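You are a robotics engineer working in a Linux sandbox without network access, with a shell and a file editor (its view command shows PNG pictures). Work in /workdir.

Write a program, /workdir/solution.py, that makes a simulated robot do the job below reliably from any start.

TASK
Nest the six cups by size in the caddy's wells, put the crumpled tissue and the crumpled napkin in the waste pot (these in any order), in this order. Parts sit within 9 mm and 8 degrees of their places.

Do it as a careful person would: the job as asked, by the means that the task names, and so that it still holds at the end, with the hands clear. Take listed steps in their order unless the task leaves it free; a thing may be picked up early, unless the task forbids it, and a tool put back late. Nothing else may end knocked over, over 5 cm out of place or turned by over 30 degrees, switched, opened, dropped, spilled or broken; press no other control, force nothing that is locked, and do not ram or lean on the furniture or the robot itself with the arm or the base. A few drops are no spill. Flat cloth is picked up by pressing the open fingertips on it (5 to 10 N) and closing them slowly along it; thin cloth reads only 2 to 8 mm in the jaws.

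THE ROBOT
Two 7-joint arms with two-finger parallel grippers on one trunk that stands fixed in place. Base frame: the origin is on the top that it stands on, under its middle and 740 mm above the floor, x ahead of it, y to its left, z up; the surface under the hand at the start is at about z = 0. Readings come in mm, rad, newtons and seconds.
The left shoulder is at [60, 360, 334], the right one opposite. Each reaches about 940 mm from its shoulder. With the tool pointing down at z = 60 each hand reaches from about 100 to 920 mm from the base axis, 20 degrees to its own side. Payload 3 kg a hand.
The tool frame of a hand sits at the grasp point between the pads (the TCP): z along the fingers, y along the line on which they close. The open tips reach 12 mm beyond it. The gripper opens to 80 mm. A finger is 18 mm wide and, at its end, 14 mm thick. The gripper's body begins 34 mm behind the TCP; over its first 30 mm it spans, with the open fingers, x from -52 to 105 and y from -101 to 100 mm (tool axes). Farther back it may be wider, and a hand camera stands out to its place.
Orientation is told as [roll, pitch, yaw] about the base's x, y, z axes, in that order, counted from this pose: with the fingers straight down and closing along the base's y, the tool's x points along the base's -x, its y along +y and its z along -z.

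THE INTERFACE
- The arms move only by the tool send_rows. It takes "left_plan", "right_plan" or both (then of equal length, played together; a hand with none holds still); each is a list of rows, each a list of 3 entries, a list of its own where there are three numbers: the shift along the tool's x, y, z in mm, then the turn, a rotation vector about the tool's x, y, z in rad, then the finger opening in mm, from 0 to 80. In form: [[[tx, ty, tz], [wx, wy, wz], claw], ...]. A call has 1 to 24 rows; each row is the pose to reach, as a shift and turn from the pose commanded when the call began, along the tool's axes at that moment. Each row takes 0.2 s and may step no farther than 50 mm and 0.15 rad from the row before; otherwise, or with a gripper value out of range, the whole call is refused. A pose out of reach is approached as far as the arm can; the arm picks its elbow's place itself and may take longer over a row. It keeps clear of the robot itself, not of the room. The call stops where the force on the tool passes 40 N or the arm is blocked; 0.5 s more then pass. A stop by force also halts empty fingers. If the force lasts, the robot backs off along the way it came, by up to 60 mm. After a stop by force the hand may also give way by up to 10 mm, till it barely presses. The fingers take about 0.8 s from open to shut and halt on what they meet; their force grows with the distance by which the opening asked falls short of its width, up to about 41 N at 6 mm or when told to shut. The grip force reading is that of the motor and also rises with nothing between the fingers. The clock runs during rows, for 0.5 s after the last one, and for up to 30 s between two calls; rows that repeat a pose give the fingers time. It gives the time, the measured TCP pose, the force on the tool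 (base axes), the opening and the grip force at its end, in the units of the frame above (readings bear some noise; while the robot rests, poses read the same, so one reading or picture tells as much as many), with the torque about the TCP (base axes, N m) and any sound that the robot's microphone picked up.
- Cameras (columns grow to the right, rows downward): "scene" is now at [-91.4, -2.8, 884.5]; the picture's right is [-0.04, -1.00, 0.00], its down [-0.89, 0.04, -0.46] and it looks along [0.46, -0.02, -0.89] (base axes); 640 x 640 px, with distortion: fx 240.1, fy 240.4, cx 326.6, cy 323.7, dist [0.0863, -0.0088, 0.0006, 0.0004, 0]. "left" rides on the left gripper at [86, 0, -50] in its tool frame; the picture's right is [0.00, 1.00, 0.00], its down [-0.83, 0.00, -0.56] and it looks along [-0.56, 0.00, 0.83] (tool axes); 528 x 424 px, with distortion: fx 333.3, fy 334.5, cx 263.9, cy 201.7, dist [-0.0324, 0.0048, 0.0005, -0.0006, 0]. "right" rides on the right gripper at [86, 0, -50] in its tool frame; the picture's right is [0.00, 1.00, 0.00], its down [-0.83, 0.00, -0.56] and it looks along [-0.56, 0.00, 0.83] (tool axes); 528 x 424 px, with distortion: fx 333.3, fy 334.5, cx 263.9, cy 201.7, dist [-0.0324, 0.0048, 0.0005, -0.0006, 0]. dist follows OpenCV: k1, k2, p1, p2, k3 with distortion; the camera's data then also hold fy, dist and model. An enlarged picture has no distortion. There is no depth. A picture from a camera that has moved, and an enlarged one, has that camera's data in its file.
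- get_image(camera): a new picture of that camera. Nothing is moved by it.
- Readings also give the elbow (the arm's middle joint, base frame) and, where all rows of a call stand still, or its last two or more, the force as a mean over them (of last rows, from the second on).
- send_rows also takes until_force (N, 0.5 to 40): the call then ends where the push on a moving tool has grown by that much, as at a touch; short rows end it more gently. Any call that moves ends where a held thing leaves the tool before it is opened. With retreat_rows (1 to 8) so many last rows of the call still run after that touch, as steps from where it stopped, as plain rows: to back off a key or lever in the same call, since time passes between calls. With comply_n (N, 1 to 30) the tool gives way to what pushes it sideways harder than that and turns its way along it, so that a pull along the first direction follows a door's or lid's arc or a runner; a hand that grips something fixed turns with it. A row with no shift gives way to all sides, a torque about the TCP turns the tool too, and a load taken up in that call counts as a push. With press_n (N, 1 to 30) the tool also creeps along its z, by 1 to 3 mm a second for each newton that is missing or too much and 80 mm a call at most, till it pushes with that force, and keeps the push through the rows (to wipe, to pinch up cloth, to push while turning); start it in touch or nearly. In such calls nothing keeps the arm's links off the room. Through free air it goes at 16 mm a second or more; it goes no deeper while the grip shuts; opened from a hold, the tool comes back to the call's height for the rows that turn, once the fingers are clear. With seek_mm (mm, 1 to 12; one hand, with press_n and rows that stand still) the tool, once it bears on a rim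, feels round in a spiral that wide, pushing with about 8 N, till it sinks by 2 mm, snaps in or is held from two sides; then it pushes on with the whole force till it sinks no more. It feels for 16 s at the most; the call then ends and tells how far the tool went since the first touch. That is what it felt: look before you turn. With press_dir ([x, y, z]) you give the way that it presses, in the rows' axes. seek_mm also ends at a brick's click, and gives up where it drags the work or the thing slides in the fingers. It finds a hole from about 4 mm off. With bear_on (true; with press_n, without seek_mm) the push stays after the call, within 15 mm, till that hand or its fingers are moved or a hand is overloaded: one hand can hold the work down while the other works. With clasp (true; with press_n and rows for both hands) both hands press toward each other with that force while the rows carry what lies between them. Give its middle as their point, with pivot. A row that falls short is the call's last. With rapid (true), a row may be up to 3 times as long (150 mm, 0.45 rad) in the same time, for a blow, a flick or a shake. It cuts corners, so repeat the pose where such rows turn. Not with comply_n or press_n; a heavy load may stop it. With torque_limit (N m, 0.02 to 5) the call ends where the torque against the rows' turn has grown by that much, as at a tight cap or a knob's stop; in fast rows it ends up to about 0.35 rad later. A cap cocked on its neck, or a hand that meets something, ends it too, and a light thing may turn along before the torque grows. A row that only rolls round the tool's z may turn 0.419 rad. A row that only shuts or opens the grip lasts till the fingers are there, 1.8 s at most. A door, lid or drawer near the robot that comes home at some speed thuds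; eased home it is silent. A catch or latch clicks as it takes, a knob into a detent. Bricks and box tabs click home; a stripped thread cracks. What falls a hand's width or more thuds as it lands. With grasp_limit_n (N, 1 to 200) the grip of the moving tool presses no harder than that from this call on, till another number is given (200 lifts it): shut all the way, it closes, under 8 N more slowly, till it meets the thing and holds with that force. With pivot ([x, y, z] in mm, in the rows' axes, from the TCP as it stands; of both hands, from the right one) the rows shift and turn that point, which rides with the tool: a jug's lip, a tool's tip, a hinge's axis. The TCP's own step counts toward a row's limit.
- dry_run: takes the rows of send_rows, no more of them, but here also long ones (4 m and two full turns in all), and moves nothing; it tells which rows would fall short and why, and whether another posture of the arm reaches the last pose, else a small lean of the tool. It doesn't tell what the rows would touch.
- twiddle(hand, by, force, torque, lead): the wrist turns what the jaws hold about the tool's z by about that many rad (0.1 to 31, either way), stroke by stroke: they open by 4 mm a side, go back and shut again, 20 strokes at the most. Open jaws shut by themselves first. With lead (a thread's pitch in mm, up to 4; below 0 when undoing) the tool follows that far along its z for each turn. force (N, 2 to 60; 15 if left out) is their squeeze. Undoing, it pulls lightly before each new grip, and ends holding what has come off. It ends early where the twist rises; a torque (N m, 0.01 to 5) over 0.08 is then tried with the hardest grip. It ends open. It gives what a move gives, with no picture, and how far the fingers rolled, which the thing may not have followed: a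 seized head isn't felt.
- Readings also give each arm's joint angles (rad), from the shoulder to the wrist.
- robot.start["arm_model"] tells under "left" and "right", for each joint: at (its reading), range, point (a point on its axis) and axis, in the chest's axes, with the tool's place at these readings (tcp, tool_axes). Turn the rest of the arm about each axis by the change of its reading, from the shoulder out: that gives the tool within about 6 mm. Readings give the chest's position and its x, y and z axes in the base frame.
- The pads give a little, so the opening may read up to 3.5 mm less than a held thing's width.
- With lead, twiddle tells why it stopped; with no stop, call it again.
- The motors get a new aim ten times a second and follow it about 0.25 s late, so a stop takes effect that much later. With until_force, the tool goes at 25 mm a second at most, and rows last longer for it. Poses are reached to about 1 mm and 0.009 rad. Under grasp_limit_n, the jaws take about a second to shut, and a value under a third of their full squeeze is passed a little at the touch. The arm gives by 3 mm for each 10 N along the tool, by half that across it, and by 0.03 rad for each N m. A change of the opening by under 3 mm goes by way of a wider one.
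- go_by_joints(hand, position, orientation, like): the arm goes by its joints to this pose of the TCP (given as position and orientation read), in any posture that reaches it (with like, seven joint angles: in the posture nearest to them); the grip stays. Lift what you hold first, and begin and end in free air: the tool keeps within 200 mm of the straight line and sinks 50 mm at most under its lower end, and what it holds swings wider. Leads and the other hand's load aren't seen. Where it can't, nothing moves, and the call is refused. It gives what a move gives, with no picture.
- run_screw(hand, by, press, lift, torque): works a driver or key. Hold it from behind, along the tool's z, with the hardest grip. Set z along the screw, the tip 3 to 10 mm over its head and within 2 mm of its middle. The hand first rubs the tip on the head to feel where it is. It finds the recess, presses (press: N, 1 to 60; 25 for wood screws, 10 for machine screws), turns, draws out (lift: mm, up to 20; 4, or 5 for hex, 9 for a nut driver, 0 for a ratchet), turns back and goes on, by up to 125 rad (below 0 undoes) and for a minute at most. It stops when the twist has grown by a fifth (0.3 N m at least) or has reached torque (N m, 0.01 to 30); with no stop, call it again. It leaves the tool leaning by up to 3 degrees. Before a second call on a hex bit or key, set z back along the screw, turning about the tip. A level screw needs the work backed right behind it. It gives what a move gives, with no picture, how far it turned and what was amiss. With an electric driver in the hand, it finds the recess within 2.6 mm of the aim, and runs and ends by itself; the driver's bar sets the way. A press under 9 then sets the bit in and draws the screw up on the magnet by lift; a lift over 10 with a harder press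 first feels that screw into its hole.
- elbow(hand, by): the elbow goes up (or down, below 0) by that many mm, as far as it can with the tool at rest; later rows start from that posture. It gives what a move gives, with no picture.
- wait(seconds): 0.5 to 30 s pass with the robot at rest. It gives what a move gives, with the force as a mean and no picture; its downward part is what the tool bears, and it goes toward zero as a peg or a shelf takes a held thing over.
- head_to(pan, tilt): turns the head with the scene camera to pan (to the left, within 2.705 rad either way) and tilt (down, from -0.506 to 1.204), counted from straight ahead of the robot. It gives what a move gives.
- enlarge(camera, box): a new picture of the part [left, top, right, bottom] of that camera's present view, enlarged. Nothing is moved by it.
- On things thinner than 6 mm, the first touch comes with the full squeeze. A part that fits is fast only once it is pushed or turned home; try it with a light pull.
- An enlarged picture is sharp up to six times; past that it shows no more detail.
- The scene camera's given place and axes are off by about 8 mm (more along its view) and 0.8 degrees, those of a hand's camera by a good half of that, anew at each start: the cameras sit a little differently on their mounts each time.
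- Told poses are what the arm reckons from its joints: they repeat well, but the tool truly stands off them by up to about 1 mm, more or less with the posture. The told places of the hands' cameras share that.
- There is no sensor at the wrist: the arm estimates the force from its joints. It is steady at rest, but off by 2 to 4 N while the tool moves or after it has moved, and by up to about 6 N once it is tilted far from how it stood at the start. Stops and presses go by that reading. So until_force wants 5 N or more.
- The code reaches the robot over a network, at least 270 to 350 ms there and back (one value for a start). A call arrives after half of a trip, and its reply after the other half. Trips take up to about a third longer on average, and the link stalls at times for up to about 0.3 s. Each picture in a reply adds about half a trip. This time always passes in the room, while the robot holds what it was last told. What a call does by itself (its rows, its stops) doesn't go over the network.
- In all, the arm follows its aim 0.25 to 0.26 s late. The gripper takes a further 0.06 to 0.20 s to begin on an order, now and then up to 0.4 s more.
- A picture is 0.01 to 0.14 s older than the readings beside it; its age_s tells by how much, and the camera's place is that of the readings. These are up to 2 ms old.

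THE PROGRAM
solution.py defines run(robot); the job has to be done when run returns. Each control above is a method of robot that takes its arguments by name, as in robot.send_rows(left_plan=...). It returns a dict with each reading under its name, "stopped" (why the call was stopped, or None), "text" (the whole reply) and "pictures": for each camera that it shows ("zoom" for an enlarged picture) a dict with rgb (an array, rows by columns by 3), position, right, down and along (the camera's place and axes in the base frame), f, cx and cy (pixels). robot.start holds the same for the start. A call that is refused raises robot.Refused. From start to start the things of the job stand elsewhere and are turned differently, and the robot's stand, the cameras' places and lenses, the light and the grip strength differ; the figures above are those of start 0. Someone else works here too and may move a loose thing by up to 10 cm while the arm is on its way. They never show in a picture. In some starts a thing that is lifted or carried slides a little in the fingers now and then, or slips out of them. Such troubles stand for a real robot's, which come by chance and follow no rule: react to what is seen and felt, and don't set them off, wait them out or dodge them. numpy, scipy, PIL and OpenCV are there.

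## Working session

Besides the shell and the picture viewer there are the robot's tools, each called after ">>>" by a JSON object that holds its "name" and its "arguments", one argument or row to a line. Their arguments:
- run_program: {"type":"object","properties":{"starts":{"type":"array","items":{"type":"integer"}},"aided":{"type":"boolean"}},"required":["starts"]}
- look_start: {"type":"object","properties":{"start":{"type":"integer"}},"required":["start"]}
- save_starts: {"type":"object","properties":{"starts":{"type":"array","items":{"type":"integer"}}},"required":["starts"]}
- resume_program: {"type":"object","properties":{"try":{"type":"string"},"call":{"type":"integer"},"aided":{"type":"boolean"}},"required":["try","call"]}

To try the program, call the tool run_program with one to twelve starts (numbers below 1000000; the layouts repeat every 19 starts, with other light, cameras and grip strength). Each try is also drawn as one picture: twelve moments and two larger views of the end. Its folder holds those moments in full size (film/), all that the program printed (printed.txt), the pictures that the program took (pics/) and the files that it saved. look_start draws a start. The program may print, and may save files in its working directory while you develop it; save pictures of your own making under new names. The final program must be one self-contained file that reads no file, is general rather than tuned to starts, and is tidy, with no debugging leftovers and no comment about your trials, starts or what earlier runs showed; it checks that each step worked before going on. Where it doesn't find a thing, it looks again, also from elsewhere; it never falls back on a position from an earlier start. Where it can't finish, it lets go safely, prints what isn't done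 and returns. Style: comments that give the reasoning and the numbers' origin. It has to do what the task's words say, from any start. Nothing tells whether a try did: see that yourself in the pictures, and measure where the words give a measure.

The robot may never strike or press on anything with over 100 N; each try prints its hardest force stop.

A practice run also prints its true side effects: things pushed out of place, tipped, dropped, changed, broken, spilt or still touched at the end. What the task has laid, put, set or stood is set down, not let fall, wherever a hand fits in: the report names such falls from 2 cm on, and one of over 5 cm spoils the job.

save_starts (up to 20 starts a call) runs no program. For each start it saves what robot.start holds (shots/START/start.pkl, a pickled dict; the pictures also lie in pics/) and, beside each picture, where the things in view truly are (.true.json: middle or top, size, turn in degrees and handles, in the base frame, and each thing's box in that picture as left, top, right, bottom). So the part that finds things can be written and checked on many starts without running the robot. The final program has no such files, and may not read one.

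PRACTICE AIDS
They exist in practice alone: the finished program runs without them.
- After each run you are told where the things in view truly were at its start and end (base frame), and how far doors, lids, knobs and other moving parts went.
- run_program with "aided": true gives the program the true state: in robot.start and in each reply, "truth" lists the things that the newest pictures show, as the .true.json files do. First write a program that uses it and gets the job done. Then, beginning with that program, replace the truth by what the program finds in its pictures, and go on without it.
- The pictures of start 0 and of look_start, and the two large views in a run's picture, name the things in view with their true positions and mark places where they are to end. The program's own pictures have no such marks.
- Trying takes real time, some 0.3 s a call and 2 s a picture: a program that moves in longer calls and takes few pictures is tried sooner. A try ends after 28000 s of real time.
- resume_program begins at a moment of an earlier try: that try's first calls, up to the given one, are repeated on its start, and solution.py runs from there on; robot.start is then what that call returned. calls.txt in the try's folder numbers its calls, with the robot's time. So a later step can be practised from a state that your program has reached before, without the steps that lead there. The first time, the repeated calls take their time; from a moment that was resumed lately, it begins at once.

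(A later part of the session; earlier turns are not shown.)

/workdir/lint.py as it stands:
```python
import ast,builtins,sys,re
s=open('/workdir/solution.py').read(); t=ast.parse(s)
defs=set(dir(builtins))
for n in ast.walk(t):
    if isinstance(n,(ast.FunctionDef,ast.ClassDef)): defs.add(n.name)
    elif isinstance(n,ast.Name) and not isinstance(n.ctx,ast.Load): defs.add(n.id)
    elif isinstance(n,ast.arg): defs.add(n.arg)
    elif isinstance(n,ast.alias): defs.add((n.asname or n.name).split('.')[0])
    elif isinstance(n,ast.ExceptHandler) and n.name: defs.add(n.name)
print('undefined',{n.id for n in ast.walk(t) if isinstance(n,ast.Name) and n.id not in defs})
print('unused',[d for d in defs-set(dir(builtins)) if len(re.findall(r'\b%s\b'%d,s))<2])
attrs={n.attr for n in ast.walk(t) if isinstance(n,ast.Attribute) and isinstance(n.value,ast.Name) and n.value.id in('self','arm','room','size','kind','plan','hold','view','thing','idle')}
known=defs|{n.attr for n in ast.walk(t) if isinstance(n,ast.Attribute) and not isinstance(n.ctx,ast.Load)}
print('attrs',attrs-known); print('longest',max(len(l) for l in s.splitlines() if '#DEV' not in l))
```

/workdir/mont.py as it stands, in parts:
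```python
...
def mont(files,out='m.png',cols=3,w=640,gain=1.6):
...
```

View /workdir/m.png

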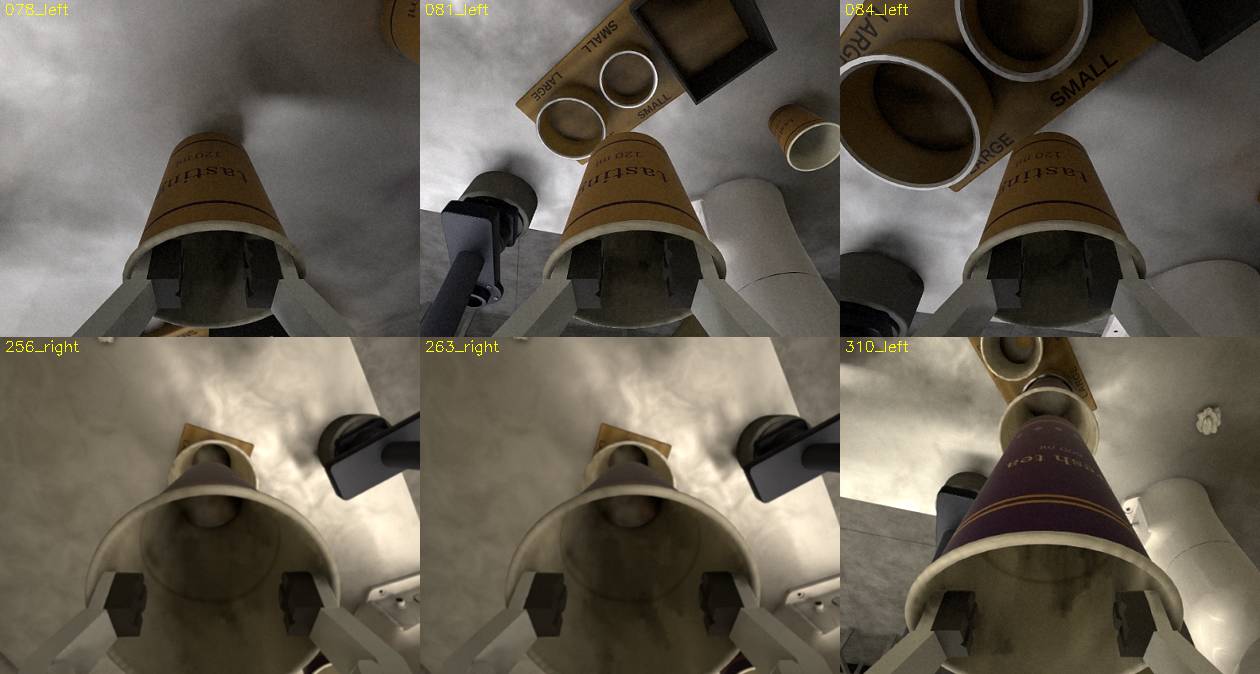

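>>> {"name": "run_program", "arguments": {
  "starts": [50011,50012,50013,50014,50015,50016,50017,50018,50019]
}}

```text
start 50011: the program ran to its end; ended at 578 s after 305 calls; force stops 0; side effects: none; picture: runs/091_start50011/film.png
truly, at the start (base frame, mm): cup caddy middle [278.0, -61.0, 35.0], turned -103.0 degrees; small used cup middle [356.0, -318.0, 34.0], turned 103.0 degrees; small used cup middle [419.0, -111.0, 34.0], turned 69.0 degrees; small used cup middle [525.0, -75.0, 34.0], turned -83.0 degrees; large used cup middle [130.0, 159.0, 78.0], turned -41.0 degrees; large used cup middle [473.0, 106.0, 78.0], turned -110.0 degrees; large used cup middle [502.0, -288.0, 78.0], turned -4.0 degrees; crumpled tissue middle [263.0, -433.0, 14.0], turned 112.0 degrees; waste pot top [260.0, -140.0, 14.0], turned -103.0 degrees; crumpled napkin middle [401.0, 310.0, 12.0], turned 35.0 degrees
truly, at the end (base frame, mm): cup caddy middle [278.0, -61.0, 35.0], turned -103.0 degrees; small used cup middle [277.0, -59.0, 68.0], turned 120.0 degrees; small used cup middle [277.0, -59.0, 48.0], turned 72.0 degrees; small used cup middle [277.0, -59.0, 59.0], turned -78.0 degrees; large used cup middle [295.0, 17.0, 115.0], turned -57.0 degrees; large used cup middle [295.0, 17.0, 104.0], turned -111.0 degrees; large used cup middle [295.0, 17.0, 92.0], turned -4.0 degrees; crumpled tissue middle [261.0, -120.0, 33.0], turned -143.0 degrees; waste pot top [259.0, -140.0, 14.0], turned -103.0 degrees; crumpled napkin middle [255.0, -152.0, 26.0], turned -96.0 degrees
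The job is done.

start 50012: the program ran to its end; ended at 689 s after 408 calls; force stops 0; side effects: none; picture: runs/091_start50012/film.png
truly, at the start (base frame, mm): cup caddy middle [312.0, -26.0, 35.0], turned -114.0 degrees; small used cup middle [111.0, -125.0, 34.0], turned 1.0 degrees; small used cup middle [557.0, -3.0, 34.0], turned -108.0 degrees; small used cup middle [513.0, -134.0, 34.0], turned 75.0 degrees; large used cup middle [132.0, 98.0, 78.0], turned 74.0 degrees; large used cup middle [501.0, 182.0, 78.0], turned -177.0 degrees; large used cup middle [394.0, -298.0, 78.0], turned -29.0 degrees; crumpled tissue middle [256.0, -205.0, 14.0], turned -140.0 degrees; waste pot top [279.0, -100.0, 14.0], turned -114.0 degrees; crumpled napkin middle [233.0, 301.0, 12.0], turned -124.0 degrees
truly, at the end (base frame, mm): cup caddy middle [312.0, -26.0, 35.0], turned -114.0 degrees; small used cup middle [312.0, -26.0, 66.0], turned -2.0 degrees; small used cup middle [312.0, -26.0, 57.0], turned -110.0 degrees; small used cup middle [312.0, -26.0, 48.0], turned 70.0 degrees; large used cup middle [344.0, 47.0, 104.0], turned 78.0 degrees; large used cup middle [344.0, 47.0, 92.0], turned -174.0 degrees; large used cup middle [344.0, 47.0, 115.0], turned -30.0 degrees; crumpled tissue middle [285.0, -85.0, 34.0], turned 59.0 degrees; waste pot top [279.0, -100.0, 14.0], turned -114.0 degrees; crumpled napkin middle [272.0, -117.0, 26.0], turned -162.0 degrees
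Setback: the paper wad is no longer where it was.
The job is done.

start 50013: the program ran to its end; ended at 716 s after 381 calls; force stops 0; side effects: none; picture: runs/091_start50013/film.png
truly, at the start (base frame, mm): cup caddy middle [186.0, -82.0, 35.0], turned -176.0 degrees; small used cup middle [110.0, -220.0, 34.0], turned 123.0 degrees; small used cup middle [388.0, -30.0, 34.0], turned -132.0 degrees; small used cup middle [459.0, -134.0, 34.0], turned 111.0 degrees; large used cup middle [294.0, 131.0, 78.0], turned -64.0 degrees; large used cup middle [484.0, 158.0, 78.0], turned 151.0 degrees; large used cup middle [354.0, -257.0, 78.0], turned 164.0 degrees; crumpled tissue middle [210.0, -266.0, 14.0], turned 164.0 degrees; waste pot top [105.0, -87.0, 14.0], turned -176.0 degrees; crumpled napkin middle [215.0, 268.0, 12.0], turned 54.0 degrees
truly, at the end (base frame, mm): cup caddy middle [186.0, -82.0, 35.0], turned -176.0 degrees; small used cup middle [187.0, -82.0, 71.0], turned -33.0 degrees; small used cup middle [187.0, -82.0, 48.0], turned -126.0 degrees; small used cup middle [187.0, -82.0, 60.0], turned 117.0 degrees; large used cup middle [264.0, -77.0, 118.0], turned -63.0 degrees; large used cup middle [264.0, -77.0, 92.0], turned 146.0 degrees; large used cup middle [264.0, -77.0, 104.0], turned 164.0 degrees; crumpled tissue middle [122.0, -105.0, 32.0], turned 41.0 degrees; waste pot top [105.0, -87.0, 14.0], turned -176.0 degrees; crumpled napkin middle [99.0, -82.0, 26.0], turned 150.0 degrees
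The job is done.

start 50014: the program ran to its end; ended at 578 s after 300 calls; force stops 0; side effects: none; picture: runs/091_start50014/film.png
truly, at the start (base frame, mm): cup caddy middle [321.0, -12.0, 35.0], turned 64.0 degrees; small used cup middle [122.0, -90.0, 34.0], turned 176.0 degrees; small used cup middle [513.0, 49.0, 34.0], turned -127.0 degrees; small used cup middle [486.0, -134.0, 34.0], turned 34.0 degrees; large used cup middle [106.0, 141.0, 78.0], turned -134.0 degrees; large used cup middle [577.0, 172.0, 78.0], turned 170.0 degrees; large used cup middle [332.0, -246.0, 78.0], turned 146.0 degrees; crumpled tissue middle [456.0, -303.0, 14.0], turned 78.0 degrees; waste pot top [357.0, 60.0, 14.0], turned 64.0 degrees; crumpled napkin middle [314.0, 345.0, 12.0], turned -117.0 degrees
truly, at the end (base frame, mm): cup caddy middle [321.0, -12.0, 35.0], turned 64.0 degrees; small used cup middle [321.0, -13.0, 69.0], turned 161.0 degrees; small used cup middle [321.0, -13.0, 60.0], turned -127.0 degrees; small used cup middle [321.0, -13.0, 48.0], turned 43.0 degrees; large used cup middle [286.0, -83.0, 114.0], turned -160.0 degrees; large used cup middle [286.0, -83.0, 92.0], turned 164.0 degrees; large used cup middle [286.0, -83.0, 103.0], turned 146.0 degrees; crumpled tissue middle [364.0, 73.0, 28.0], turned 62.0 degrees; waste pot top [357.0, 60.0, 14.0], turned 64.0 degrees; crumpled napkin middle [353.0, 40.0, 30.0], turned 35.0 degrees
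The job is done.

start 50015: the program ran to its end; ended at 604 s after 341 calls; force stops 0; side effects: none; picture: runs/091_start50015/film.png
truly, at the start (base frame, mm): cup caddy middle [283.0, 4.0, 35.0], turned -94.0 degrees; small used cup middle [164.0, -144.0, 34.0], turned -69.0 degrees; small used cup middle [427.0, -52.0, 34.0], turned -99.0 degrees; small used cup middle [531.0, -14.0, 34.0], turned -152.0 degrees; large used cup middle [198.0, 239.0, 78.0], turned -61.0 degrees; large used cup middle [631.0, 148.0, 78.0], turned -40.0 degrees; large used cup middle [434.0, -255.0, 78.0], turned -18.0 degrees; crumpled tissue middle [287.0, -258.0, 14.0], turned -148.0 degrees; waste pot top [277.0, -76.0, 14.0], turned -94.0 degrees; crumpled napkin middle [509.0, 236.0, 12.0], turned 122.0 degrees
truly, at the end (base frame, mm): cup caddy middle [283.0, 4.0, 35.0], turned -94.0 degrees; small used cup middle [283.0, 5.0, 69.0], turned -136.0 degrees; small used cup middle [283.0, 5.0, 48.0], turned -91.0 degrees; small used cup middle [283.0, 5.0, 57.0], turned -145.0 degrees; large used cup middle [288.0, 84.0, 118.0], turned -62.0 degrees; large used cup middle [288.0, 84.0, 104.0], turned -9.0 degrees; large used cup middle [288.0, 84.0, 92.0], turned -26.0 degrees; crumpled tissue middle [275.0, -56.0, 33.0], turned -93.0 degrees; waste pot top [276.0, -76.0, 14.0], turned -94.0 degrees; crumpled napkin middle [275.0, -91.0, 26.0], turned 72.0 degrees
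The job is done.

start 50016: the program ran to its end; ended at 652 s after 355 calls; force stops 0; side effects: none; picture: runs/091_start50016/film.png
truly, at the start (base frame, mm): cup caddy middle [263.0, 58.0, 35.0], turned -88.0 degrees; small used cup middle [272.0, -240.0, 34.0], turned -179.0 degrees; small used cup middle [413.0, 139.0, 34.0], turned -71.0 degrees; small used cup middle [408.0, -85.0, 34.0], turned 35.0 degrees; large used cup middle [229.0, 326.0, 78.0], turned -122.0 degrees; large used cup middle [471.0, 273.0, 78.0], turned -89.0 degrees; large used cup middle [392.0, -212.0, 78.0], turned 92.0 degrees; crumpled tissue middle [258.0, -335.0, 14.0], turned 167.0 degrees; waste pot top [266.0, -23.0, 14.0], turned -88.0 degrees; crumpled napkin middle [360.0, 298.0, 12.0], turned 111.0 degrees
truly, at the end (base frame, mm): cup caddy middle [263.0, 58.0, 35.0], turned -88.0 degrees; small used cup middle [263.0, 60.0, 69.0], turned 122.0 degrees; small used cup middle [263.0, 60.0, 48.0], turned -71.0 degrees; small used cup middle [263.0, 60.0, 58.0], turned 35.0 degrees; large used cup middle [259.0, 137.0, 117.0], turned -122.0 degrees; large used cup middle [259.0, 137.0, 105.0], turned -61.0 degrees; large used cup middle [259.0, 137.0, 92.0], turned 91.0 degrees; crumpled tissue middle [264.0, -3.0, 34.0], turned 64.0 degrees; waste pot top [266.0, -23.0, 14.0], turned -88.0 degrees; crumpled napkin middle [268.0, -39.0, 26.0], turned 48.0 degrees
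The job is done.

start 50017: the program ran to its end; ended at 589 s after 312 calls; force stops 0; side effects: none; picture: runs/091_start50017/film.png
truly, at the start (base frame, mm): cup caddy middle [227.0, -39.0, 35.0], turned -94.0 degrees; small used cup middle [246.0, -251.0, 34.0], turned 82.0 degrees; small used cup middle [599.0, 18.0, 34.0], turned -10.0 degrees; small used cup middle [395.0, -7.0, 34.0], turned -177.0 degrees; large used cup middle [331.0, 190.0, 78.0], turned 168.0 degrees; large used cup middle [516.0, 264.0, 78.0], turned 152.0 degrees; large used cup middle [417.0, -206.0, 78.0], turned -99.0 degrees; crumpled tissue middle [378.0, -348.0, 14.0], turned 72.0 degrees; waste pot top [222.0, -120.0, 14.0], turned -94.0 degrees; crumpled napkin middle [366.0, 321.0, 12.0], turned 118.0 degrees
truly, at the end (base frame, mm): cup caddy middle [227.0, -39.0, 35.0], turned -94.0 degrees; small used cup middle [227.0, -40.0, 70.0], turned 86.0 degrees; small used cup middle [227.0, -40.0, 59.0], turned -8.0 degrees; small used cup middle [227.0, -40.0, 48.0], turned -175.0 degrees; large used cup middle [233.0, 41.0, 104.0], turned 172.0 degrees; large used cup middle [233.0, 41.0, 118.0], turned 152.0 degrees; large used cup middle [233.0, 41.0, 92.0], turned -98.0 degrees; crumpled tissue middle [222.0, -101.0, 33.0], turned -137.0 degrees; waste pot top [222.0, -119.0, 14.0], turned -94.0 degrees; crumpled napkin middle [221.0, -135.0, 26.0], turned 69.0 degrees
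The job is done.

start 50018: the program ran to its end; ended at 704 s after 407 calls; force stops 0; side effects: none; picture: runs/091_start50018/film.png
truly, at the start (base frame, mm): cup caddy middle [366.0, -40.0, 35.0], turned -87.0 degrees; small used cup middle [342.0, -314.0, 34.0], turned 10.0 degrees; small used cup middle [552.0, 0.0, 34.0], turned 81.0 degrees; small used cup middle [542.0, -96.0, 34.0], turned 168.0 degrees; large used cup middle [206.0, 187.0, 78.0], turned 51.0 degrees; large used cup middle [544.0, 175.0, 78.0], turned -158.0 degrees; large used cup middle [471.0, -281.0, 78.0], turned 58.0 degrees; crumpled tissue middle [210.0, -308.0, 14.0], turned -74.0 degrees; waste pot top [370.0, -121.0, 14.0], turned -87.0 degrees; crumpled napkin middle [405.0, 281.0, 12.0], turned -146.0 degrees
truly, at the end (base frame, mm): cup caddy middle [366.0, -40.0, 35.0], turned -87.0 degrees; small used cup middle [365.0, -40.0, 71.0], turned 40.0 degrees; small used cup middle [365.0, -40.0, 59.0], turned 83.0 degrees; small used cup middle [365.0, -40.0, 48.0], turned 169.0 degrees; large used cup middle [362.0, 39.0, 117.0], turned 69.0 degrees; large used cup middle [362.0, 39.0, 104.0], turned -161.0 degrees; large used cup middle [362.0, 39.0, 92.0], turned 56.0 degrees; crumpled tissue middle [372.0, -98.0, 34.0], turned 122.0 degrees; waste pot top [370.0, -121.0, 14.0], turned -87.0 degrees; crumpled napkin middle [373.0, -130.0, 26.0], turned 99.0 degrees
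Setback: the right arm stopped short (out of reach).
Setback: the fingers don't get down beside the wad.
The job is done.

start 50019: the program ran to its end; ended at 594 s after 310 calls; force stops 0; side effects: none; picture: runs/091_start50019/film.png
truly, at the start (base frame, mm): cup caddy middle [293.0, 50.0, 35.0], turned -93.0 degrees; small used cup middle [151.0, -154.0, 34.0], turned 28.0 degrees; small used cup middle [477.0, 50.0, 34.0], turned 132.0 degrees; small used cup middle [495.0, -171.0, 34.0], turned 106.0 degrees; large used cup middle [355.0, 306.0, 78.0], turned -111.0 degrees; large used cup middle [579.0, 200.0, 78.0], turned -122.0 degrees; large used cup middle [384.0, -171.0, 78.0], turned 95.0 degrees; crumpled tissue middle [435.0, -353.0, 14.0], turned 149.0 degrees; waste pot top [289.0, -31.0, 14.0], turned -93.0 degrees; crumpled napkin middle [344.0, 429.0, 12.0], turned -90.0 degrees
truly, at the end (base frame, mm): cup caddy middle [293.0, 50.0, 35.0], turned -93.0 degrees; small used cup middle [294.0, 48.0, 57.0], turned -38.0 degrees; small used cup middle [294.0, 48.0, 48.0], turned 124.0 degrees; small used cup middle [294.0, 48.0, 66.0], turned 106.0 degrees; large used cup middle [296.0, 129.0, 118.0], turned 159.0 degrees; large used cup middle [296.0, 129.0, 105.0], turned -121.0 degrees; large used cup middle [296.0, 129.0, 92.0], turned 110.0 degrees; crumpled tissue middle [285.0, -13.0, 32.0], turned -102.0 degrees; waste pot top [289.0, -31.0, 14.0], turned -93.0 degrees; crumpled napkin middle [288.0, -48.0, 26.0], turned -145.0 degrees
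The job is done.
```

```bash
cd /workdir && cmp solution.py runs/091_start50019/solution.py && cmp solution.py runs/090_start50001/solution.py && echo "same file as tried"; python3 lint.py; grep -nE "open\(|pickle|DEV|LOG\(|truth|np\.(save|load)" solution.py; grep -niE "#.*(trial|earlier run|start [0-9])" solution.py; python3 - <<'EOF'
import glob, mont
fs=[]
for r in sorted(glob.glob('runs/09[01]_*')):
    p=sorted(f for f in glob.glob(r+'/pics/*.png') if 'zoom' not in f and 'scene' not in f); fs.append(p[-2])
mont.mont(fs,cols=5,w=300,gain=1.4)
EOF
cat runs/09[01]_*/printed.txt | sort | uniq -c
```

```text
same file as tried
undefined set()
unused []
attrs set()
longest 120
      1 Setback: the fingers don't get down beside the wad.
      1 Setback: the paper wad is no longer where it was.
      1 Setback: the place for the large cup is not to be seen.
      1 Setback: the right arm stopped short (out of reach).
      1 Setback: the small cup is no longer where it was.
     19 The job is done.
```

View /workdir/m.png

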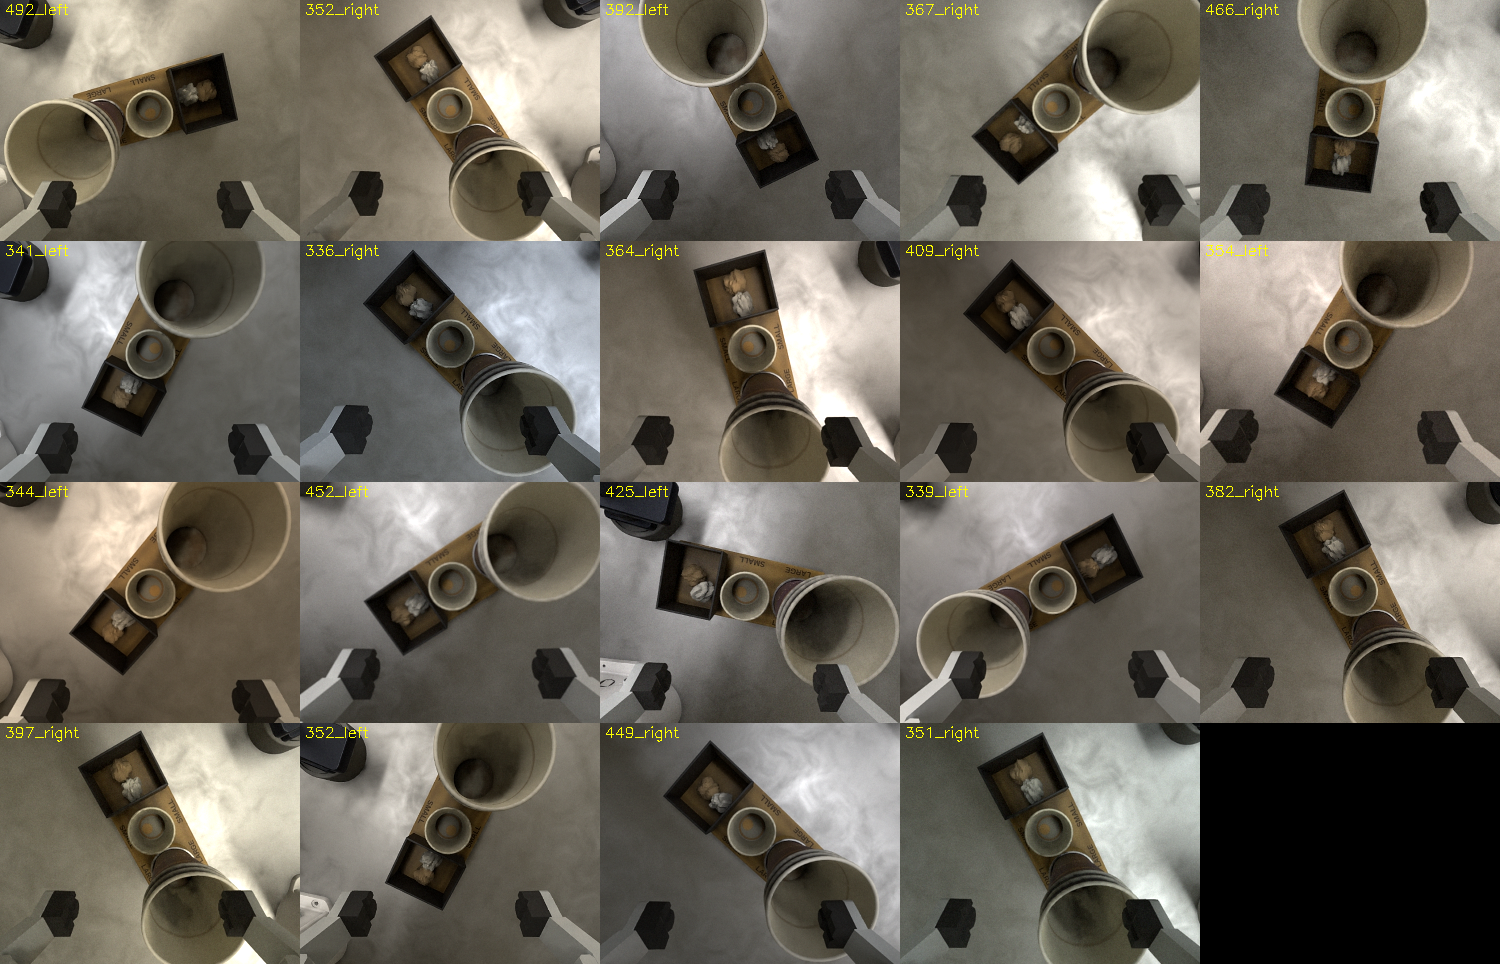

